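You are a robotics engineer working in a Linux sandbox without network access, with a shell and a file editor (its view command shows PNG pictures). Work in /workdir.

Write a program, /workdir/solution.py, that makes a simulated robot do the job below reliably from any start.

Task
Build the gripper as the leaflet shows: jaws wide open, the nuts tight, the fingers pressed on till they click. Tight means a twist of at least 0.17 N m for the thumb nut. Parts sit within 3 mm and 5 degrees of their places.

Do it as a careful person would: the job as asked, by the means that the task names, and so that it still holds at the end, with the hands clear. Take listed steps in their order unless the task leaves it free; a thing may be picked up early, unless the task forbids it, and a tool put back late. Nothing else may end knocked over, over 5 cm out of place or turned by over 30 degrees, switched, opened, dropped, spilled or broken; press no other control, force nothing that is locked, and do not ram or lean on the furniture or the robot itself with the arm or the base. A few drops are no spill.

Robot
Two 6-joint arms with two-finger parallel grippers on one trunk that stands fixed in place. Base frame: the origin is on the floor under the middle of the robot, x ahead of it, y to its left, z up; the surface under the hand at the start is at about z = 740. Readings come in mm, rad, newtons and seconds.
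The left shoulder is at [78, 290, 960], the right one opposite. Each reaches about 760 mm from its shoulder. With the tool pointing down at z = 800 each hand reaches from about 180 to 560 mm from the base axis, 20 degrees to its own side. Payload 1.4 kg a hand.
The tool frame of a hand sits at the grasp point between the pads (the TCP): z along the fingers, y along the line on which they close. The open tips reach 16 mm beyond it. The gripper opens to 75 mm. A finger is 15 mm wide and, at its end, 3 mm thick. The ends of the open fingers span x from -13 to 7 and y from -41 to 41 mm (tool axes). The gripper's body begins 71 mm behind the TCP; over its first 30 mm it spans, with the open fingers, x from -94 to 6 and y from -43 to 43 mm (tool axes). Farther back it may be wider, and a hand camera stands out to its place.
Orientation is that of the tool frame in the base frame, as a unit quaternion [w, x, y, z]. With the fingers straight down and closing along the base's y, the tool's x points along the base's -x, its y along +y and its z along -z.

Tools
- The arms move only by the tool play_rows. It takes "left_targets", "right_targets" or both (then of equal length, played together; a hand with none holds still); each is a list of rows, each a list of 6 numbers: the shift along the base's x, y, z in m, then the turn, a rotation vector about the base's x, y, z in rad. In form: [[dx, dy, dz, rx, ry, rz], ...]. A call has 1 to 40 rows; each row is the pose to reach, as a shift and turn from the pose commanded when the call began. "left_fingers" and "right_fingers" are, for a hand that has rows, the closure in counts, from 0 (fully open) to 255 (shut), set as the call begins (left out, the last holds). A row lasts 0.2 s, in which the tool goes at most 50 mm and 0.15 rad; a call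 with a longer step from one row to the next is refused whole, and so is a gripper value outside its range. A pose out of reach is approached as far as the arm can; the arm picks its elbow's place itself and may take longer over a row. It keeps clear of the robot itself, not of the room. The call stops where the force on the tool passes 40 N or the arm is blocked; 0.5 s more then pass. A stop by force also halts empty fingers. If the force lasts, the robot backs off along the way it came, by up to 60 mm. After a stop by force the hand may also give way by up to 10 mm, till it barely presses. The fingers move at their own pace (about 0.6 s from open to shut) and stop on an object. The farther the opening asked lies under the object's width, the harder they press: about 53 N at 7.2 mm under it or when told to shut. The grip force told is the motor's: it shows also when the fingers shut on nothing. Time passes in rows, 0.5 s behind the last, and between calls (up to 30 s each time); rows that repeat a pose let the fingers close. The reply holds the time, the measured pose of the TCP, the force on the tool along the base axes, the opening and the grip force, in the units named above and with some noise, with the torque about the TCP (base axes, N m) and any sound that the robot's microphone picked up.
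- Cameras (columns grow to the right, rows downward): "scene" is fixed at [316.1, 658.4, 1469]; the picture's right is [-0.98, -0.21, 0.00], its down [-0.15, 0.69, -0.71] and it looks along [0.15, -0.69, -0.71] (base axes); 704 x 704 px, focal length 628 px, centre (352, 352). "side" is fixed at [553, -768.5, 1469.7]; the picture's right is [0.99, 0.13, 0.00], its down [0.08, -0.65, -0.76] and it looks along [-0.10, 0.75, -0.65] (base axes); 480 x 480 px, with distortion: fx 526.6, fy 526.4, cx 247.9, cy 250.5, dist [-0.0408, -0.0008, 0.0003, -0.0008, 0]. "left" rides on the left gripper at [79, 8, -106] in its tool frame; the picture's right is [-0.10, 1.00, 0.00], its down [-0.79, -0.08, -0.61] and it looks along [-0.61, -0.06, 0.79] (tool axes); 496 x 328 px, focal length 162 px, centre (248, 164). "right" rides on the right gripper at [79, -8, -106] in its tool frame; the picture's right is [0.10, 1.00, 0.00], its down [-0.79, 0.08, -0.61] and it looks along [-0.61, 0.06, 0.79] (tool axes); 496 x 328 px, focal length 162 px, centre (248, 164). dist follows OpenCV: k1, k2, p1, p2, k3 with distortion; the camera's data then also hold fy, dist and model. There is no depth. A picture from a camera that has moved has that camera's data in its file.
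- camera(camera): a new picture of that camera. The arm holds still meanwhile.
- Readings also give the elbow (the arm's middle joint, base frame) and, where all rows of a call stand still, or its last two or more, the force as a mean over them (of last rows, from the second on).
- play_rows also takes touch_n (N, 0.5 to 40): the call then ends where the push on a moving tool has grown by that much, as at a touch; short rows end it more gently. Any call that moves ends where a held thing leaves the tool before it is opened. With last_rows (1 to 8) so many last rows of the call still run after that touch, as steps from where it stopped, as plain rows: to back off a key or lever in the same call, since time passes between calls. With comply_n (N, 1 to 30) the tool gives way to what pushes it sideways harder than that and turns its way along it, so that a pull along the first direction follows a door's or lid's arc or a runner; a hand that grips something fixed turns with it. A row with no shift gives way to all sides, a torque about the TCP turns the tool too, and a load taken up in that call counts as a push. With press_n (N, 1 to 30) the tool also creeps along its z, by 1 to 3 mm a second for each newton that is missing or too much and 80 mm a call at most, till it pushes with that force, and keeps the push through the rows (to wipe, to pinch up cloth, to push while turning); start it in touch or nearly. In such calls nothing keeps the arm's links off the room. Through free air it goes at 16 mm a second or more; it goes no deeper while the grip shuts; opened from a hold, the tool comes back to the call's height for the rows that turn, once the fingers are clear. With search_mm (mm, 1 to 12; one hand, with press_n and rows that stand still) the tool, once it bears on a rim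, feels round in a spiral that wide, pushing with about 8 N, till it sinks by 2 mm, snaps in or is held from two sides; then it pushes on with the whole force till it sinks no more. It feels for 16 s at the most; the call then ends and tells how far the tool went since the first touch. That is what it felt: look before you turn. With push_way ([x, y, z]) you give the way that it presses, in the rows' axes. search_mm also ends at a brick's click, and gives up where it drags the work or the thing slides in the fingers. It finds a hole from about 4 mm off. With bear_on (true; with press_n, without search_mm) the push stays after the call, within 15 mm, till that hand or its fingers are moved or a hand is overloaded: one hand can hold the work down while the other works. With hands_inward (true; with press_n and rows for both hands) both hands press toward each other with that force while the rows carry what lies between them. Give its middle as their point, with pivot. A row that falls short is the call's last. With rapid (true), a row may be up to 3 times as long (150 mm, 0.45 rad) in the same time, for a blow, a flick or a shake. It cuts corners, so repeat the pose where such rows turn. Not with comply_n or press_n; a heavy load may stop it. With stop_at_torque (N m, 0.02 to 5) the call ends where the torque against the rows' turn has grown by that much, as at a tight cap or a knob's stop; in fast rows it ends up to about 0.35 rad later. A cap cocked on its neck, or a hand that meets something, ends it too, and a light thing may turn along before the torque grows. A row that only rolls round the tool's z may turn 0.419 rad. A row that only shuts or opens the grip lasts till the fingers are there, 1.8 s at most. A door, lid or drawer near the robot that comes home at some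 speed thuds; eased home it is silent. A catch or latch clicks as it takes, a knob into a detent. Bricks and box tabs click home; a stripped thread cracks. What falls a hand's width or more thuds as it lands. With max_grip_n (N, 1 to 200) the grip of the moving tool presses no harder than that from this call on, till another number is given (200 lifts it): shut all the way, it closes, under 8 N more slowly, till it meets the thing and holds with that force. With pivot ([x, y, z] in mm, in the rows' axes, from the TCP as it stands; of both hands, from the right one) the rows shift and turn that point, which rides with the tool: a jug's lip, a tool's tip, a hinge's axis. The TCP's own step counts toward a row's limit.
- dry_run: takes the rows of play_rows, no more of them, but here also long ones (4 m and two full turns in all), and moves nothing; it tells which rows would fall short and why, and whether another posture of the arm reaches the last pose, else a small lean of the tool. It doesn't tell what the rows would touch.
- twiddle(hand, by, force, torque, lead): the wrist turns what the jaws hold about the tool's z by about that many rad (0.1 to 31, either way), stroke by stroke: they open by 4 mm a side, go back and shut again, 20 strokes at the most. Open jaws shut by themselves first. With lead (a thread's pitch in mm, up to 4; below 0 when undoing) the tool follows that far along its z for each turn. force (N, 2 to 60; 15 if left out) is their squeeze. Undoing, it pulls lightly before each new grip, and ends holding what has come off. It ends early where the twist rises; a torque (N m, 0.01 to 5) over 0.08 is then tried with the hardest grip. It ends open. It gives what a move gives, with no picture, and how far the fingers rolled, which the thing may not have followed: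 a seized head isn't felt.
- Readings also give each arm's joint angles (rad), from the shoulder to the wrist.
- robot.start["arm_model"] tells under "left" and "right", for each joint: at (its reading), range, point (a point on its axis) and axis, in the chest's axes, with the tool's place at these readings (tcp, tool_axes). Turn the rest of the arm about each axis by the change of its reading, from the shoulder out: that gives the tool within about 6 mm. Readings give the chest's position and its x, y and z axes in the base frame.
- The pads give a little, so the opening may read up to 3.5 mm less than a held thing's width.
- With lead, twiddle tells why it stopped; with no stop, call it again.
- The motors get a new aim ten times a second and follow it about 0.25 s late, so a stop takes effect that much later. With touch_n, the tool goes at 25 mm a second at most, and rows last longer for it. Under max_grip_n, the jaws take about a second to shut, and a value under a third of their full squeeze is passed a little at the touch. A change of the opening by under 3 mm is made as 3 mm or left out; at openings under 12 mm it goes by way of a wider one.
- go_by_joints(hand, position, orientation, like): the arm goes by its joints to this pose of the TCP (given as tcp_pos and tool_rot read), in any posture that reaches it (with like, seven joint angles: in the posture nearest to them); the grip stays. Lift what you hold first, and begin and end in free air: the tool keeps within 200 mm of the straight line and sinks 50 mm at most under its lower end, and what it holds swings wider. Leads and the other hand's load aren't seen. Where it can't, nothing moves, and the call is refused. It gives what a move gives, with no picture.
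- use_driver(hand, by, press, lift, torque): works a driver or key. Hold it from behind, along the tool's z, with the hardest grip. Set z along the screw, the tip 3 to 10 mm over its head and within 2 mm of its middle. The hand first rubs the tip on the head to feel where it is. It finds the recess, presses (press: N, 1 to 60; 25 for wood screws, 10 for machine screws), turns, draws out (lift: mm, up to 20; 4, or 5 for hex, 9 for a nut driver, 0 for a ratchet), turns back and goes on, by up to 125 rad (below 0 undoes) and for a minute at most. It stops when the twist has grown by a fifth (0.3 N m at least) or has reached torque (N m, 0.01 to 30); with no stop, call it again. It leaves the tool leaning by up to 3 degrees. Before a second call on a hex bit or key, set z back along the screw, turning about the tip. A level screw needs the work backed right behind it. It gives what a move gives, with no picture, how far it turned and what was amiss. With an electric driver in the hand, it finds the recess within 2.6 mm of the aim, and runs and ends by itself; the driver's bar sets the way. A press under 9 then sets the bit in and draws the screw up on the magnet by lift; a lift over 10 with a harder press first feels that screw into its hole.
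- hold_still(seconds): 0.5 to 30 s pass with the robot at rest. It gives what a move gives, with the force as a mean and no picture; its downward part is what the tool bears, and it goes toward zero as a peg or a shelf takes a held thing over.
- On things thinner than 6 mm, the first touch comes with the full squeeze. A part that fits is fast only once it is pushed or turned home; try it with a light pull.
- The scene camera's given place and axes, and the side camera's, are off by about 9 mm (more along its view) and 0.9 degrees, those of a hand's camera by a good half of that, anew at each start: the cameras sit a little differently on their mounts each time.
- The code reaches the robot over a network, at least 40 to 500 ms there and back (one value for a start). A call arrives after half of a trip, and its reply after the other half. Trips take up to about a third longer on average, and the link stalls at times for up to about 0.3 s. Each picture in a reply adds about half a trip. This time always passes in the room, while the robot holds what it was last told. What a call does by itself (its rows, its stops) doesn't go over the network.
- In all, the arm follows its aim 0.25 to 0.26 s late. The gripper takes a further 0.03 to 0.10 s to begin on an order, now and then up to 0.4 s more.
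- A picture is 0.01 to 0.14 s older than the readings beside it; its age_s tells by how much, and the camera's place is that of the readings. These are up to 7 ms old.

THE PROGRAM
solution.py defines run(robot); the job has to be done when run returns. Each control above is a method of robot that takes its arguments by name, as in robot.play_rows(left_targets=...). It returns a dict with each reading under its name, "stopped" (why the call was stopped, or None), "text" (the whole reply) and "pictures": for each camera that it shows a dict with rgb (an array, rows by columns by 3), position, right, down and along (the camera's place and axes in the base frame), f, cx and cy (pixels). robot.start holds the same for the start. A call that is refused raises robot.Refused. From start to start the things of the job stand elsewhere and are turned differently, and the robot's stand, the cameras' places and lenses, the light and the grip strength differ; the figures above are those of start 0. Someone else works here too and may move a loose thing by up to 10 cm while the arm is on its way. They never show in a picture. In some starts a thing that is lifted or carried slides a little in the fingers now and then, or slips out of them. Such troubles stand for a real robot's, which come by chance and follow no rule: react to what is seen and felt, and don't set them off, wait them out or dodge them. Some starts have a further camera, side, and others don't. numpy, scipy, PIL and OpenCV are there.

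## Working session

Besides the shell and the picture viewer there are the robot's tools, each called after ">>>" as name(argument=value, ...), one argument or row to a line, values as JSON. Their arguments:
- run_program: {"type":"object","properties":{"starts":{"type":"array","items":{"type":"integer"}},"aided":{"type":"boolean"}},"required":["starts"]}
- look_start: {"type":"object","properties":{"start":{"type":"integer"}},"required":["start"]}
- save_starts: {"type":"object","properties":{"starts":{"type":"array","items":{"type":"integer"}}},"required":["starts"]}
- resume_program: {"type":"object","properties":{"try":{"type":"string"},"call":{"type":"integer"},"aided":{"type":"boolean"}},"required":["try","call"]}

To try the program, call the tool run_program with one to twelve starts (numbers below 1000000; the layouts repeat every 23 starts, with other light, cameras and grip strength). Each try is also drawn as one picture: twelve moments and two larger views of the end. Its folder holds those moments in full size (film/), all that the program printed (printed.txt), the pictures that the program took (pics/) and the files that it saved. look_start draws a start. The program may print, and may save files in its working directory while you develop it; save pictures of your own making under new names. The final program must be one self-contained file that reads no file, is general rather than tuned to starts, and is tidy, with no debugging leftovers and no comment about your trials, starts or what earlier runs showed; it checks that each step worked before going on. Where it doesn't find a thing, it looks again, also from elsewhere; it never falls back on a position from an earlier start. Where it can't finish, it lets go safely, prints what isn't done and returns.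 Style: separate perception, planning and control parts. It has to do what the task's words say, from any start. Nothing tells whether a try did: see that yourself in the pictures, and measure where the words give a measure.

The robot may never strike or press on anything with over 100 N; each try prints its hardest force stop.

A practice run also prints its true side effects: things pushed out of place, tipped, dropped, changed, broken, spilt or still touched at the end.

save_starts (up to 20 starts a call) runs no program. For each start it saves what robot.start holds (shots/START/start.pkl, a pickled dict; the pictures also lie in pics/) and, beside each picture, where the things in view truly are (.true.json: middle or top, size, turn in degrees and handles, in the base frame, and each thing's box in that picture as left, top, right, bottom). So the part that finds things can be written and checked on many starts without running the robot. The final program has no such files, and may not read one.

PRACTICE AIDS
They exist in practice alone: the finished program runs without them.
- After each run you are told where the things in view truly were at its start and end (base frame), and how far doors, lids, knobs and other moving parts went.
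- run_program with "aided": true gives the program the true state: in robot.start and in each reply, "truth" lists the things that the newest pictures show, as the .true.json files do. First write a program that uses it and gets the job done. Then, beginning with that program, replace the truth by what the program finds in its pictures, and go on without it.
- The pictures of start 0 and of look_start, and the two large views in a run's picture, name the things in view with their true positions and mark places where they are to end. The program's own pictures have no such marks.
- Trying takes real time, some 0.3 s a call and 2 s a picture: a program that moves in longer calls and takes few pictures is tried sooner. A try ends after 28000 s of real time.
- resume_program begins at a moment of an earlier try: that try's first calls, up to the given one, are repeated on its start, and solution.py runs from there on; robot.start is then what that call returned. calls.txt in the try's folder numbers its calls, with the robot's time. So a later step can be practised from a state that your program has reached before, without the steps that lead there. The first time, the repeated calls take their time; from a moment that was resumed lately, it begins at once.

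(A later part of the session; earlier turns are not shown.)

```bash
cd /workdir; ls; wc -l src/*.py exp/*.py
```

```text
build.py
dev.py
exp
fake.py
leaf.py
models0.py
pics
refit.py
runs
shots
solution.py
src
start0
t1.py
t10.py
t11.py
t12.py
t13.py
t14.py
t15.py
t16.py
t17.py
t18.py
t19.py
t2.py
t20.py
t21.py
t22.py
t23.py
t24.py
t25.py
t26.py
t27.py
t28.py
t29.py
t3.py
t30.py
t31.py
t4.py
t5.py
t6.py
t7.py
t8.py
t9.py
tools.py
truth.py
v
   96 src/10_geometry.py
  139 src/20_shape.py
  102 src/30_parts.py
   66 src/35_kinematics.py
  218 src/40_vision.py
  129 src/45_detect.py
  115 src/50_world.py
  217 src/55_plan.py
  148 src/60_arm.py
  140 src/70_skills.py
   77 exp/base.py
   14 exp/e1.py
   36 exp/e2.py
   27 exp/e3.py
   57 exp/e4.py
  133 exp/e5.py
   15 exp/e6.py
   58 exp/rig.py
 1787 total
```

```bash
cd /workdir; cat exp/e5.py; cat exp/rig.py
```

```text
RESUME = '/workdir/runs/014_start3/state186.pkl'
def setup(robot):
    H = Handler(robot); W = H.world
    for t in robot.truth:
        k = NAME.get(t['name'])
        at = pose((*t['centre'][:2], 0), rot_z(t['yaw'] * DEG))
        if k == 'palm': W.calibration.move_palm(raised(at, TABLE_Z))
        elif k and k != 'finger': W.loose.append(Part(k, at @ RESTS[k][0][0]))
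    for arm in H.arms:
        H.park(arm)
        arm.mount, a = fit_mount(arm); log('mount', a)
    data = robot.camera(camera='scene')['pictures']['scene']; pic = Picture(data, camera_pose(data)); keep('scene', pic)
    f = find_palm(pic, W.assembly()); shift = (W.palm - f.pose)[:3, 3] * (1, 1, 0)
    for k, r, fit in find_parts(pic, [(PALM, f.pose)], ['finger', 'nut', 'pinion']):
        p = Part(k, shifted(fit.pose, shift), r)
        if all(norm((p.middle() - q.middle())[:2]) > 20 for q in W.loose): W.loose.append(p); log('found', k, r, p.middle())
    for arm in H.arms:
        H.calibrate(arm); log(arm.errors * np.r_[[1000] * 6, 1, 1, 1, 57, 57, 57], W.calibration.state[:3])
    return H
RACK = pose((8.5, 24.5, DECK), rot_z(math.pi)); FINGER = pose((-46, 12.5, 20)); PAD = pose((0, 12, 38.2))
def slots(W, kind):
    S = {'wheel': [pose((x, y, DECK)) for x, y in STUDS], 'pinion': [pose((0, 0, DECK), rot_z(2 * DEG))], 'rack': [RACK, HALF_TURN @ RACK],
         'keeper': [pose((0, s * STUDS[0][1], 24.7)) for s in (1, -1)], 'nut': [pose((x, y, 30.7)) for x, y in STUDS],
         'finger': [p.pose @ FINGER for p in W.fitted if p.kind == 'rack'], 'pad': [p.pose @ PAD for p in W.fitted if p.kind == 'finger']}[kind]
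    return [s for s in S if all(p.kind != kind or gap(p.pose, s) > 15 for p in W.fitted)]
STEEP = dict(wheel=30, pinion=30, rack=20, keeper=20, nut=1, finger=10, pad=15)
def run(robot):
    try: main(Spy(robot))
    except Exception: traceback.print_exc(file=__import__('sys').stdout)
    dump()
def see_host(H, palm, picture, kind, slot):
    W = H.world; hk = {'rack': 'pinion', 'finger': 'rack', 'pad': 'finger'}.get(kind)
    if not hk: return slot
    host = min((p for p in W.fitted if p.kind == hk), key=lambda p: gap(p.pose @ (FINGER if kind == 'finger' else np.eye(4)), slot))
    doubt = {'pinion': spread(.15, (.1, .1, 8)), 'rack': spread((3, .4, .2), (.3, .2, .3)), 'finger': spread((2, .7, .7), (1, 1, 1))}[hk]
    others = [(PALM, palm)] + [(p.shape, palm @ p.pose) for p in W.fitted if p is not host] + [(H.load.part.shape, picture.hand[-1][1] @ H.load.pose)]
    fit = fit_pose(picture, [(host.shape, np.eye(4))], palm @ host.pose, doubt, others, search=14 * (hk == 'rack'), reaches=(4, 3, 2), tries=3)
    log('host', hk, fit.agreement, fit.samples, untwist(inverse(palm @ host.pose) @ fit.pose) * (1, 1, 1, 57, 57, 57))
    old, host.pose = host.pose, inverse(palm) @ fit.pose
    if kind == 'rack':
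        x = 5.4 + wrap(9.0 - 15 * wrap(heading(host.pose[:, 0]), 30 * DEG) - 5.4, TOOTH_PITCH); log('rack x', x)
        return pose((x * np.sign(slot[1, 3]), *slot[1:3, 3]), slot[:3, :3])
    return host.pose @ inverse(old) @ slot
def insert(H, arm, slot):
    W = H.world; part = H.load.part; kind = part.kind
    entry, clear = ENTRY[kind]; U = (1, 1, 1, 57, 57, 57)
    if kind == 'nut':
        slot = min((slot @ t for t in SYMMETRIES[kind]), key=lambda s: abs(np.nan_to_num(arm.solve(W.palm @ s @ inverse(H.load.pose))[5], nan=9) + 1.6)); entry = 9
        H.see_load(arm, arm.picture())
    H.hover(arm, raised(W.palm @ slot @ inverse(H.load.pose), clear + 5))
    palm, picture = H.see_both(arm); slot = see_host(H, palm, picture, kind, slot)
    rel = lambda: displacement(slot, inverse(palm) @ arm.tool() @ H.load.pose) * U
    for attempt in range(3 if kind == 'nut' else 4):
        arm.land(raised(palm @ slot @ inverse(H.load.pose), entry), clear - entry, beyond=arm.overtravel())
        log('peck', rel(), arm.force)
        if rel()[2] < entry - 3.5:
            path = arm.line(raised(arm.tool(), -rel()[2] - arm.overtravel()), step=6); arm.follow(path + path[-1:] * 2)
            log('seated', rel(), arm.force)
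            if rel()[2] < 2.5 or kind in ('finger', 'pad', 'nut'): break
        palm, picture = H.see_both(arm); log('seen', rel())
        if kind == 'nut' and rel()[2] < entry - 1.2: break
        slot = see_host(H, palm, picture, kind, slot)
    if kind == 'nut':
        checkpoint(H, H.robot)
        def spin(angle, push, **kw):
            T = arm.tool(); c = (T @ H.load.pose)[:3, 3]; n = 1 + int(abs(angle) / .135)
            path = arm.reachable([pose(c - UP * a / 6.28 * (push > 0), rot_z(-a)) @ pose(-c) @ T for a in np.linspace(0, angle, n + 1)[1:]])
            arm.follow(path + path[-1:], pushes=[push] * (len(path) + 1), **kw); log('spin', angle, rel(), arm.force, arm.torque, arm.opening, arm.joints[5])
        for i in range(3):
            spin(1.6, 6); spin(1.6, 6); arm.set_jaws(34); keep('tw', arm.picture(), arm=arm.name, bodies=[('palm', palm)])
            spin(-3.2, 0); arm.set_jaws(0); log('shut', arm.opening, rel())
        checkpoint(H, H.robot)
        for by in (6, 12, 31, 31):
            o = H.robot.twiddle(hand=arm.name, by=by, lead=1.0, torque=0.22); arm.read(o); arm.guess_command()
            log('twiddle', by, rel(), arm.force, arm.torque, arm.opening, arm.joints[5]); keep('tw', arm.picture(), arm=arm.name, bodies=[('palm', palm)])
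            if arm.stopped: break
        H.load.width = 24
    if kind in ('finger', 'pad'):
        for force in (12, 20, 28, 36):
            arm.press(force); log('press', force, rel(), arm.force)
    part.pose = slot; W.fitted.append(part)
    H.let_go(arm)
def nut_test(H):
    W = H.world; arm = H.arms[1]; U = (1, 1, 1, 57, 57, 57); part = H.load.part
    c = (arm.tool() @ H.load.pose)[:3, 3]; slot = min(slots(W, 'nut'), key=lambda s: norm((W.palm @ s)[:2, 3] - c[:2]))
    c = (W.palm @ slot)[:3, 3]; height = [4.7]
    def at(roll, z): return tool_at(arm.side, c + UP * (z + 15.6 + 7), 0, roll) @ pose((1.0, 0, 0))
    def truth():
        arm.picture(); return [(x['centre'], x['yaw']) for x in H.robot.truth if x['name'] == 'gripper palm' or x['name'] == 'thumb nut' and x['centre'][2] > 760]
    def stroke(a, b, push=0, step=.135, wait=0, **kw):
        rolls = np.r_[[a] * wait, np.linspace(a, b, 2 + int((b - a) / step))[1:], b, b]
        path = arm.reachable([at(r, max(0, height[0] - (r - a) / 6.28)) for r in rolls]); height[0] -= (b - a) / 6.28
        ok = arm.follow(path, 0, pushes=[0] * wait + [push] * (len(path) - wait), **kw)
        log('fwd', b, displacement(at(b, max(0, height[0])), arm.tool()) * U, arm.force, arm.torque, 'lag', 1000 * (backward(arm.side, arm.command) - arm.joints)[5], arm.opening)
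        return ok
    def back(b, a):
        arm.set_jaws(31)
        path = arm.reachable([at(r, max(0, height[0])) for r in np.r_[np.linspace(b, a, 2 + int((b - a) / .25)), a]])
        arm.follow(path, rapid=True); log('back', displacement(at(a, max(0, height[0])), arm.tool()) * U, truth())
    def roll(): return -1.8 - heading((arm.tool() @ inverse(at(-1.8, 0)))[:, 0]) % -6.2832 if 0 else wrap(heading(at(0, 0)[:, 0]) - heading(arm.tool()[:, 0]))
    back(-1.8, -1.8)
    for i in range(12):
        if not stroke(-1.8, 1.8, 8, wait=4, stop_at_torque=.15): break
        back(1.8, -1.8)
    checkpoint(H, H.robot); log(roll(), truth()); back(roll(), -1.0); a = -1.0
    for push, n in ((15, 8), (25, 12)):
        for i in range(n):
            stroke(a, a + .04, push, .02, wait=4 * (a == -1)); a += .04
            if i % 2: log(truth())
    back(a, a)
    part.pose = slot; W.fitted.append(part); H.load.width = 26; H.let_go(arm)
def main(robot):
    H = restore(robot, RESUME) if RESUME else setup(robot); W = H.world
    if H.load: nut_test(H)
    for p in W.fitted:
        if p.kind == 'keeper': p.pose[2, 3] = 24.7
    for kind in ('wheel', 'pinion', 'rack', 'keeper', 'nut', 'finger', 'pad'):
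        if slots(W, kind): checkpoint(H, robot)
        while len(slots(W, kind)) > 3 * (kind == 'nut'):
            t0 = time.time()
            goals = [W.palm @ s @ S for s in slots(W, kind) for S in SYMMETRIES[kind]]
            for part in sorted((p for p in W.loose if p.kind == kind), key=lambda p: min(norm(p.middle() - shoulder(s)) for s in (1, -1)) - 1000 * getattr(p, 'relayed', 0)):
                T = H.terrain(part)
                move = best_move(H.arms, T, kind, [part.pose @ S for S in SYMMETRIES[kind]], goals, STEEP[kind] * DEG); direct = np.isfinite(move.cost)
                if not direct: move = plan_relay(H.arms, T, part, goals, STEEP[kind] * DEG)
                if np.isfinite(move.cost): break
            else: log('no plan', kind); break
            arm = move.arm; tilt = lambda f: round(math.degrees(math.acos(-(f @ move.grip.tool)[2, 2] * .99999)))
            log('==', kind, arm.name, 'direct' if direct else 'relay', move.cost, 'tilt', tilt(move.start), tilt(move.goal), 'w', move.grip.width, 'cpu', time.time() - t0)
            slot = inverse(W.palm) @ move.goal
            H.pick(part, move)
            if direct: insert(H, arm, slot)
            else: H.put_down(arm, move.goal); part.relayed = 1


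# ---------------------------------------------------------------- development only
import pickle, time, traceback
np.set_printoptions(precision=2, suppress=True, linewidth=200)
LOG = []
NOW = [0.0]
def log(*a):
    print("%4.0f" % NOW[0], *[round(float(x), 2) if isinstance(x, (float, np.floating)) else x for x in a], flush=True)
class Spy:
    def __init__(s, robot):
        s.r, s.start, s.Refused, s.truth, s.n = robot, robot.start, robot.Refused, robot.start.get("truth"), 0
    def __getattr__(s, name):
        def call(**kw):
            t0 = time.time(); o = getattr(s.r, name)(**kw)
            s.n += 1
            NOW[0] = o.get("time_s", NOW[0])
            if o.get("truth"): s.truth = o["truth"]
            LOG.append(dict(name=name, kw=kw, o={k: v for k, v in o.items() if k != "pictures"}, n=s.n, t0=t0, t1=time.time()))
            if o.get("stopped"): log("STOP", name, o["stopped"])
            extra = [k for k in o if k not in KEYS and not k.startswith(("left", "right"))]
            if extra: log("call", s.n, name, str({k: o[k] for k in extra})[:250])
            return o
        return call
KEYS = {"arm_model", "stopped", "text", "time_s", "chest position", "chest axes", "truth", "pictures", "taken"}
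NAME = {'guide wheel': 'wheel', 'pinion': 'pinion', 'toothed rack': 'rack', 'keeper strip': 'keeper', 'thumb nut': 'nut', 'gripper finger': 'finger', 'finger pad': 'pad', 'gripper palm': 'palm'}
SHOTS = []
def keep(tag, picture, **kw):
    SHOTS.append(dict(tag=tag, rgb=picture.rgb.astype(np.uint8), camera=picture.camera, f=picture.f, cx=picture.centre[0] + .5, cy=picture.centre[1] + .5, free=np.packbits(picture.free), time=NOW[0], **kw))
def dump():
    pickle.dump(dict(log=LOG, shots=SHOTS), open("log.pkl", "wb"))
def checkpoint(H, robot, **kw):
    for a in H.arms: a.robot = None
    H.robot = None
    shapes = {}
    for p in H.world.loose + H.world.fitted + ([H.load.part] if H.load else []): p.shape = None
    import copyreg
    pickle.dump(flat(H) | kw, open("state%d.pkl" % robot.n, "wb"))
    for p in H.world.loose + H.world.fitted + ([H.load.part] if H.load else []): p.shape = SHAPES[p.kind]
    for a in H.arms: a.robot = robot
    H.robot = robot
    log("checkpoint", robot.n)
def flat(H):
    W = H.world
    return dict(arms=[dict(vars(a)) for a in H.arms], cal=(W.calibration.state, W.calibration.covariance), loose=[dict(vars(p)) for p in W.loose], fitted=[dict(vars(p)) for p in W.fitted],
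                load=H.load and (dict(vars(H.load.part)), H.load.pose, H.load.width))
def restore(robot, name):
    D = pickle.load(open(name, "rb"))
    def part(d):
        p = Part.__new__(Part); vars(p).update(d); p.shape = SHAPES[p.kind]; return p
    H = Handler.__new__(Handler); H.robot = robot; H.arms = []
    for d in D["arms"]:
        a = Arm.__new__(Arm); vars(a).update(d); a.robot = robot; H.arms.append(a)
    H.world = W = World(H.arms); W.calibration.state, W.calibration.covariance = D["cal"]
    W.loose, W.fitted = [part(d) for d in D["loose"]], [part(d) for d in D["fitted"]]
    H.load = D["load"] and Load(part(D["load"][0]), *D["load"][1:])
    robot.n = int(name.split("state")[-1][:-4])
    return H
```

```bash
cd /workdir; cat src/10*.py src/20*.py src/30*.py src/35*.py
```

```text
import itertools
import math

import cv2
import numpy as np
from scipy.linalg import block_diag
from scipy.spatial.transform import Rotation

# ======================================================================================
# Geometry: poses are 4x4 matrices, lengths are in mm, angles in rad.
# ======================================================================================

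TABLE_Z = 740.0
UP = np.array([0.0, 0.0, 1.0])
DEG = math.pi / 180
norm = np.linalg.norm


def rot_x(a):
    c, s = math.cos(a), math.sin(a)
    return np.array([[1, 0, 0], [0, c, -s], [0, s, c]])


def rot_y(a):
    c, s = math.cos(a), math.sin(a)
    return np.array([[c, 0, s], [0, 1, 0], [-s, 0, c]])


def rot_z(a):
    c, s = math.cos(a), math.sin(a)
    return np.array([[c, -s, 0], [s, c, 0], [0, 0, 1]])


def rot_exp(vector):
    return cv2.Rodrigues(np.asarray(vector, float))[0]


def rot_log(matrix):
    return Rotation.from_matrix(matrix).as_rotvec()


def pose(position=(0, 0, 0), rotation=None):
    result = np.eye(4)
    result[:3, 3] = position
    if rotation is not None:
        result[:3, :3] = rotation
    return result


def inverse(frame):
    return pose(-frame[:3, :3].T @ frame[:3, 3], frame[:3, :3].T)


def apply(frame, points):
    return np.asarray(points, float) @ frame[:3, :3].T + frame[:3, 3]


def shifted(frame, offset):
    return pose(frame[:3, 3] + offset, frame[:3, :3])


def raised(frame, height):
    return shifted(frame, UP * height)


def twist(vector):
    """The pose made of a shift (first three numbers) and a rotation vector."""
    return pose(vector[:3], rot_exp(vector[3:]))


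def untwist(frame):
    return np.r_[frame[:3, 3], rot_log(frame[:3, :3])]


def blend(start, end, share):
    turn = rot_log(end[:3, :3] @ start[:3, :3].T)
    return pose(start[:3, 3] + (end[:3, 3] - start[:3, 3]) * share, rot_exp(turn * share) @ start[:3, :3])


def heading(vector):
    return math.atan2(vector[1], vector[0])


def wrap(angle, period=2 * math.pi):
    return (angle + period / 2) % period - period / 2


def gap(first, second):
    """Horizontal distance between two poses."""
    return norm(first[:2, 3] - second[:2, 3])


def ramp(value, low, high):
    return np.clip((value - low) / (high - low), 0, 1)


# ======================================================================================
# Shapes: unions of prisms and upright cylinders that can be ray-cast and outlined.
# ======================================================================================

MATERIALS = ("table", "steel", "plate", "gripper", "dark", "green", "yellow", "orange", "purple", "teal")
MATERIAL = {name: index for index, name in enumerate(MATERIALS)}
MAX_PLANES = 8


class Shape:
    def __init__(self, material, spacing=1.5):
        self.material, self.spacing = material, spacing
        self._prisms, self._cylinders, self._edges = [], [], []
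        self.solids = []

    def _count(self, length, spacing):
        return max(1, int(length / spacing + 0.377))

    def _add_edge(self, start, end, material):
        length = norm(end - start)
        count = self._count(length, self.spacing)
        for share in (np.arange(count) + 0.5) / count:
            self._edges.append(np.r_[start + (end - start) * share, (end - start) / length, material])

    def _add_circle(self, x, y, radius, z, material):
        count = self._count(2 * math.pi * radius, self.spacing)
        for angle in np.arange(count) * 2 * math.pi / count:
            c, s = math.cos(angle), math.sin(angle)
            self._edges.append(np.array([x + radius * c, y + radius * s, z, -s, c, 0, material]))

    def loft(self, bottom, top, material=None):
        """The convex solid between two polygons whose corners correspond."""
        material = MATERIAL[material or self.material]
        bottom, top = np.array(bottom, float), np.array(top, float)
        middle, planes = (bottom.mean(0) + top.mean(0)) / 2, []
        faces = [bottom[:3], top[:3]] + [(bottom[i - 1], bottom[i], top[i]) for i in range(len(top))]
        for a, b, c in faces:
            normal = np.cross(b - a, c - a)
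            normal *= np.sign(normal @ (a - middle)) / norm(normal)
            planes.append(np.r_[normal, normal @ a])
        for i in range(len(top)):
            for start, end in ((top[i - 1], top[i]), (bottom[i - 1], bottom[i]), (bottom[i], top[i])):
                self._add_edge(start, end, material)
        self._prisms.append((planes + planes[:1] * (MAX_PLANES - len(planes)), material))
        self.solids.append((np.r_[bottom, top], material))
        return self

    def prism(self, polygon, low, high, frame=np.eye(4), material=None):
        """A convex polygon, drawn out along the z axis of `frame`."""
        return self.loft(*(apply(frame, [(x, y, z) for x, y in polygon]) for z in (low, high)), material)

    def box(self, x0, x1, y0, y1, z0, z1, **options):
        return self.prism([(x0, y0), (x1, y0), (x1, y1), (x0, y1)], z0, z1, **options)

    def cylinder(self, x, y, radius, low, high, material=None):
        material = MATERIAL[material or self.material]
        self._cylinders.append((x, y, radius, low, high, material))
        for z in (low, high):
            self._add_circle(x, y, radius, z, material)
        corners = [(x + radius * math.cos(a), y + radius * math.sin(a), z) for a in np.arange(16) * math.pi / 8 for z in (low, high)]
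        self.solids.append((np.array(corners), material))
        return self

    def hole(self, x, y, radius, z):
        """The rim of a bore; it is outlined but hides nothing."""
        self._add_circle(x, y, radius, z, -1)
        return self

    def finish(self):
        self.planes = np.array([p for p, _ in self._prisms]).reshape(-1, MAX_PLANES, 4)
        self.cylinders = np.array(self._cylinders).reshape(-1, 6)
        self.materials = np.array([m for _, m in self._prisms] + [c[5] for c in self._cylinders])
        self.edges, self.corners = np.array(self._edges), np.concatenate([corners for corners, _ in self.solids])
        self.low, self.high = self.corners.min(0), self.corners.max(0)
        self.middle = (self.low + self.high) / 2
        self.radius = norm(self.corners - self.middle, axis=1).max() + 1
        return self

    def outline(self, eye):
        """Rows of point, direction and material along all edges, with the cylinders' contours as seen from `eye`."""
        rows = [self.edges]
        for x, y, radius, low, high, material in self.cylinders:
            towards = eye[:2] - (x, y)
            spread = math.acos(min(1, radius / max(norm(towards), 1e-6)))
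            count = self._count(high - low, self.spacing)
            for angle in (heading(towards) + spread, heading(towards) - spread):
                line = np.tile([x + radius * math.cos(angle), y + radius * math.sin(angle), 0, 0, 0, 1, material], (count, 1))
                line[:, 2] = low + (high - low) * (np.arange(count) + 0.5) / count
                rows.append(line)
        return np.concatenate(rows)

    def cast(self, eye, rays, shrink=0.0):
        """For rays from `eye`: the multiple of each ray at which it first hits, and the material and normal there."""
        depths, normals = [], []
        if len(self.planes):
            along = (rays @ self.planes[:, :, :3].reshape(-1, 3).T).reshape(len(rays), -1, MAX_PLANES)
            along[np.abs(along) < 1e-9] = 1e-9
            cross = (self.planes[:, :, 3] - shrink - self.planes[:, :, :3] @ eye) / along
            entries = np.where(along < 0, cross, -np.inf)
            enter, leave = entries.max(2), np.where(along > 0, cross, np.inf).min(2)
            depths.append(np.where((enter < leave) & (enter > 0), enter, np.inf))
            normals.append(self.planes[np.arange(len(self.planes)), entries.argmax(2), :3])
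        if len(self.cylinders):
            offset, radius = eye[:2] - self.cylinders[:, :2], self.cylinders[:, 2] - shrink
            a = (rays[:, :2] ** 2).sum(1)[:, None] + 1e-12
            b = rays[:, :2] @ offset.T
            square = b * b - a * ((offset ** 2).sum(1) - radius ** 2)
            root = np.sqrt(np.maximum(square, 0))
            caps = (self.cylinders[:, 3:5] + (shrink, -shrink) - eye[2]) / (rays[:, 2, None, None] + 1e-12)
            wall = (-b - root) / a
            enter, leave = np.maximum(wall, caps.min(2)), np.minimum((-b + root) / a, caps.max(2))
            depths.append(np.where((square > 0) & (enter < leave) & (enter > 0), enter, np.inf))
            normal = np.zeros(enter.shape + (3,))
            normal[..., :2] = (offset + wall[..., None] * rays[:, None, :2]) / radius[:, None]
            normal[enter > wall] = UP
            normals.append(normal)
        depths, normals = np.concatenate(depths, 1), np.concatenate(normals, 1)
        rows, first = np.arange(len(rays)), depths.argmin(1)
        return depths[rows, first], self.materials[first], normals[rows, first]


def cast_rays(bodies, eye, rays, shrink=0.0):
    """Ray-cast a list of (shape, pose): depth, material, normal and index of the body hit (-1 for none)."""
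    depth, material = np.full(len(rays), np.inf), np.zeros(len(rays), int)
    normal, owner = np.zeros((len(rays), 3)), np.full(len(rays), -1)
    units = rays / norm(rays, axis=1)[:, None]
    for index, (shape, frame) in enumerate(bodies):
        centre = apply(frame, shape.middle) - eye
        near = np.flatnonzero(centre @ centre - np.maximum(units @ centre, 0) ** 2 < shape.radius ** 2)
        if not len(near):
            continue
        hit, kind, facing = shape.cast(apply(inverse(frame), eye), rays[near] @ frame[:3, :3], shrink)
        closer = hit < depth[near]
        rows = near[closer]
        depth[rows], material[rows], owner[rows] = hit[closer], kind[closer], index
        normal[rows] = facing[closer] @ frame[:3, :3].T
    return depth, material, normal, owner


# ======================================================================================
# The kit and the hand. A part's frame lies in the middle of its underside as assembled.
# ======================================================================================

DECK = 12.0
STUDS = [(-27.0, -46.25), (27.0, -46.25), (27.0, 46.25), (-27.0, 46.25)]
HALF_TURN = pose(rotation=rot_z(math.pi))
TOOTH_PITCH = 2.5 * math.pi


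def make_palm():
    shape = Shape("dark", 2.0).box(-88, 88, -62, 62, 0, DECK, material="plate")
    shape.cylinder(0, 0, 4, DECK, DECK + 13.5, "steel")
    for frame in (np.eye(4), HALF_TURN):
        shape.box(24, 80, -12, 12, DECK, DECK + 4, frame=frame)
        shape.box(65.8, 72, 16.25, 35.75, DECK, DECK + 7.1, frame=frame)
        shape.box(46, 54, 38.1, 60, DECK, DECK + 12, frame=frame)
        shape.box(-54, -46, 38.1, 60, DECK, DECK + 12, frame=frame)
    for x, y in STUDS:
        shape.cylinder(x, y, 5, DECK, DECK + 12, "steel").cylinder(x, y, 3, DECK + 12, 39.7, "steel")
    return shape.finish()


def make_pinion():
    shape = Shape("yellow").cylinder(0, 0, 12, 0, 12).hole(0, 0, 4.1, 12)
    tooth = [(11.7, -2.1), (15, -1.9), (17.5, -0.6), (17.5, 0.6), (15, 1.9), (11.7, 2.1)]
    for i in range(12):
        shape.prism(tooth, 0, 12, pose(rotation=rot_z(i * 30 * DEG)))
    return shape.finish()


def make_rack():
    shape = Shape("orange", 2.0).box(-56, 56, -12, 6.5, 0, 12)
    shape.box(-55, -37, -4.8, 4.8, 12, 20).box(-51.8, -40.2, -4.8, 4.8, 20, 34.8)
    for x in -34.2 + TOOTH_PITCH * np.arange(12):
        shape.prism([(x - 3.3, 6.5), (x + 3.3, 6.5), (x + 0.8, 12), (x - 0.8, 12)], 0, 12)
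    return shape.finish()


def make_finger():
    shape = Shape("teal").box(-10, 10, -21, -4.1, 0, 19).box(-5.8, 5.8, 4, 20, 38.2, 61)
    upright = pose(rotation=np.array([[0, 0, 1], [1, 0, 0], [0, 1, 0]]))
    return shape.prism([(-4.1, 0), (21, 0), (21, 38.2), (2.9, 38.2), (-4.1, 19)], -10, 10, upright).finish()


def make_jaw(side):
    """One finger of the robot's hand; its gripping face is the plane y = 0."""
    shape = Shape("gripper", 2.5)
    levels = [(15.6, -3.5, 2.7), (4, -14.8, 5), (-8.8, -23, 6.85), (-49.4, -50.7, 23.65), (-62.4, -60, 23.8)]
    rings = [[(6, 0, z), (6, side * thick, z), (back, side * thick, z), (back, 0, z)] for z, back, thick in levels]
    for lower, upper in zip(rings, rings[1:]):
        shape.loft(lower, upper)
    return shape.finish()


PALM = make_palm()
SHAPES = {
    "wheel": Shape("green", 1.2).cylinder(0, 0, 10, 0.6, 11.3).hole(0, 0, 5.2, 11.3).finish(),
    "pinion": make_pinion(),
    "rack": make_rack(),
    "keeper": Shape("purple", 2.0).box(-54, 54, -15.5, 15.5, 0, 6).hole(27, 0, 3.1, 6).hole(-27, 0, 3.1, 6).finish(),
    "nut": Shape("yellow", 1.2).cylinder(0, 0, 12, 4.5, 13.9).cylinder(0, 0, 6.8, 0, 4.5).hole(0, 0, 3.1, 13.9).finish(),
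    "finger": make_finger(),
    "pad": Shape("dark").box(-10, 10, -12, 12, 0, 27.5).finish(),
}
STAND_HEIGHT = 9.0


def rest(kind, rotation, lift=0.0):
    """The pose of a part that lies on the table with its middle over the origin."""
    corners = SHAPES[kind].corners @ rotation.T
    middle = rotation @ SHAPES[kind].middle
    return pose((-middle[0], -middle[1], TABLE_Z + lift - min(0, corners[:, 2].min())), rotation)


UPRIGHT, ON_FRONT, ON_BACK = np.eye(3), rot_x(-math.pi / 2), rot_x(math.pi / 2)
ON_LEFT, ON_RIGHT, UPSIDE_DOWN = rot_y(-math.pi / 2), rot_y(math.pi / 2), rot_x(math.pi)
FULL, HALF = 2 * math.pi, math.pi

# The ways in which each part can lie, each with the turn about the vertical after which it looks the same (0: round).
RESTS = {
    "wheel": [(rest("wheel", UPRIGHT), 0), (rest("wheel", ON_BACK), HALF)],
    "pinion": [(rest("pinion", UPRIGHT), 30 * DEG)],
    "rack": [(rest("rack", way), FULL) for way in (UPRIGHT, ON_BACK, ON_FRONT)],
    "keeper": [(rest("keeper", UPRIGHT, STAND_HEIGHT), HALF), (rest("keeper", UPRIGHT), HALF)],
    "nut": [(rest("nut", UPRIGHT), 0), (rest("nut", UPSIDE_DOWN), 0), (rest("nut", ON_BACK), FULL)],
    "finger": [(rest("finger", way), FULL) for way in (ON_LEFT, ON_RIGHT, UPRIGHT, ON_FRONT)],
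    "pad": [(rest("pad", way), HALF) for way in (UPRIGHT, ON_LEFT, ON_BACK)],
}
COUNTS = {"wheel": 4, "pinion": 1, "rack": 2, "keeper": 2, "nut": 4, "finger": 2, "pad": 2}

JAWS = {side: make_jaw(side) for side in (1, -1)}
SLIDES = {side: Shape("gripper", 2.5).box(-30, 6, *sorted((23.8 * side, -34.8 * side)), -69.7, -63.1).finish() for side in (1, -1)}
HAND_BODY = Shape("steel").box(-94, -2, -60, 60, -125, -72).finish()


def hand_bodies(side, opening, tool=np.eye(4)):
    """The parts of a hand that its own camera sees; `side` is 1 for the left hand and -1 for the right."""
    jaws = [(JAWS[s], tool @ pose((0, s * opening / 2, 0))) for s in (1, -1)]
    return jaws + [(SLIDES[side], tool @ pose((0, side * opening / 2, 0))), (HAND_BODY, tool)]


# ======================================================================================
# Kinematics of one arm. `side` is 1 for the left arm and -1 for the right one.
# ======================================================================================

SIDES = {"left": 1, "right": -1}
UPPER_ARM, FOREARM, ELBOW_OFFSET, WRIST = 264.0, 245.0, 60.0, 74.0
TOOL_OFFSET = np.array([44.0, 0.0, 166.3])
JOINT_LOW = np.array([-2.5, -1.53, 0.035, -1.535, -1.53, -2.059])
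JOINT_HIGH = np.array([2.5, 2.05, 3.05, 1.535, 1.53, 2.059])
TOOL_DOWN = np.diag([-1.0, 1.0, -1.0])


def shoulder(side):
    return np.array([60.0, 300.0 * side, 960.0])


def forward(side, joints):
    """The tool's pose at six joint angles."""
    swing, lift, elbow, pitch, yaw, roll = joints
    wrist = ((20, 0, 0) + rot_y(lift) @ (0, 0, UPPER_ARM) + rot_y(lift + elbow) @ (-ELBOW_OFFSET, 0, FOREARM)
             + rot_y(lift + elbow + pitch) @ (0, 0, WRIST))
    axes = rot_z(swing) @ rot_y(lift + elbow + pitch) @ rot_x(-yaw) @ rot_z(roll)
    return pose(shoulder(side) + rot_z(swing) @ wrist + axes @ TOOL_OFFSET, axes)


def backward(side, tools):
    """The joint angles for a tool pose or an array of them; not a number where the arm is too short."""
    axes = tools[..., :3, :3]
    wrist = tools[..., :3, 3] - axes @ TOOL_OFFSET - shoulder(side)
    swing = np.arctan2(wrist[..., 1], wrist[..., 0])
    c, s = np.cos(swing)[..., None], np.sin(swing)[..., None]
    ahead, across = c * axes[..., 0, :] + s * axes[..., 1, :], c * axes[..., 1, :] - s * axes[..., 0, :]
    yaw, roll = np.arcsin(np.clip(across[..., 2], -1, 1)), np.arctan2(across[..., 0], across[..., 1])
    slope = np.arctan2(ahead[..., 2], axes[..., 2, 2]) % (2 * math.pi)
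    out = np.hypot(wrist[..., 0], wrist[..., 1]) - 20 - WRIST * np.sin(slope)
    up = wrist[..., 2] - WRIST * np.cos(slope)
    forearm = math.hypot(FOREARM, ELBOW_OFFSET)
    cosine = (out ** 2 + up ** 2 - UPPER_ARM ** 2 - forearm ** 2) / (2 * UPPER_ARM * forearm)
    bend = np.arccos(np.where(np.abs(cosine) <= 1, cosine, np.nan))
    lift = np.arctan2(out, up) - np.arctan2(forearm * np.sin(bend), UPPER_ARM + forearm * np.cos(bend))
    elbow = bend + math.atan2(ELBOW_OFFSET, FOREARM)
    return np.stack([swing, lift, elbow, slope - lift - elbow, yaw, roll], -1)


def leeway(joints):
    """How far the joints are from their nearest limit, the stretched elbow included; negative if out of reach."""
    room = np.minimum(joints - np.maximum(JOINT_LOW, (-9, -9, 0.3, -9, -9, -9)), JOINT_HIGH - joints).min(-1)
    return np.nan_to_num(room, nan=-1.0)


def displacement(start, end):
    """The shift and the turn, both in base axes, that lead from one pose to another."""
    return np.r_[end[:3, 3] - start[:3, 3], rot_log(end[:3, :3] @ start[:3, :3].T)]


def jacobian(side, joints):
    tool = forward(side, joints)
    return np.array([displacement(tool, forward(side, joints + step)) for step in 1e-4 * np.eye(6)]).T / 1e-4


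def tool_at(side, position, tilt=0.0, roll=0.0, lean=0.0):
    """A tool pose that points down, tilted away from the shoulder, leant sideways and rolled about its own axis."""
    away = heading(np.asarray(position) - shoulder(side))
    return pose(position, rot_z(away) @ rot_x(lean) @ rot_y(-tilt) @ TOOL_DOWN @ rot_z(roll))
```

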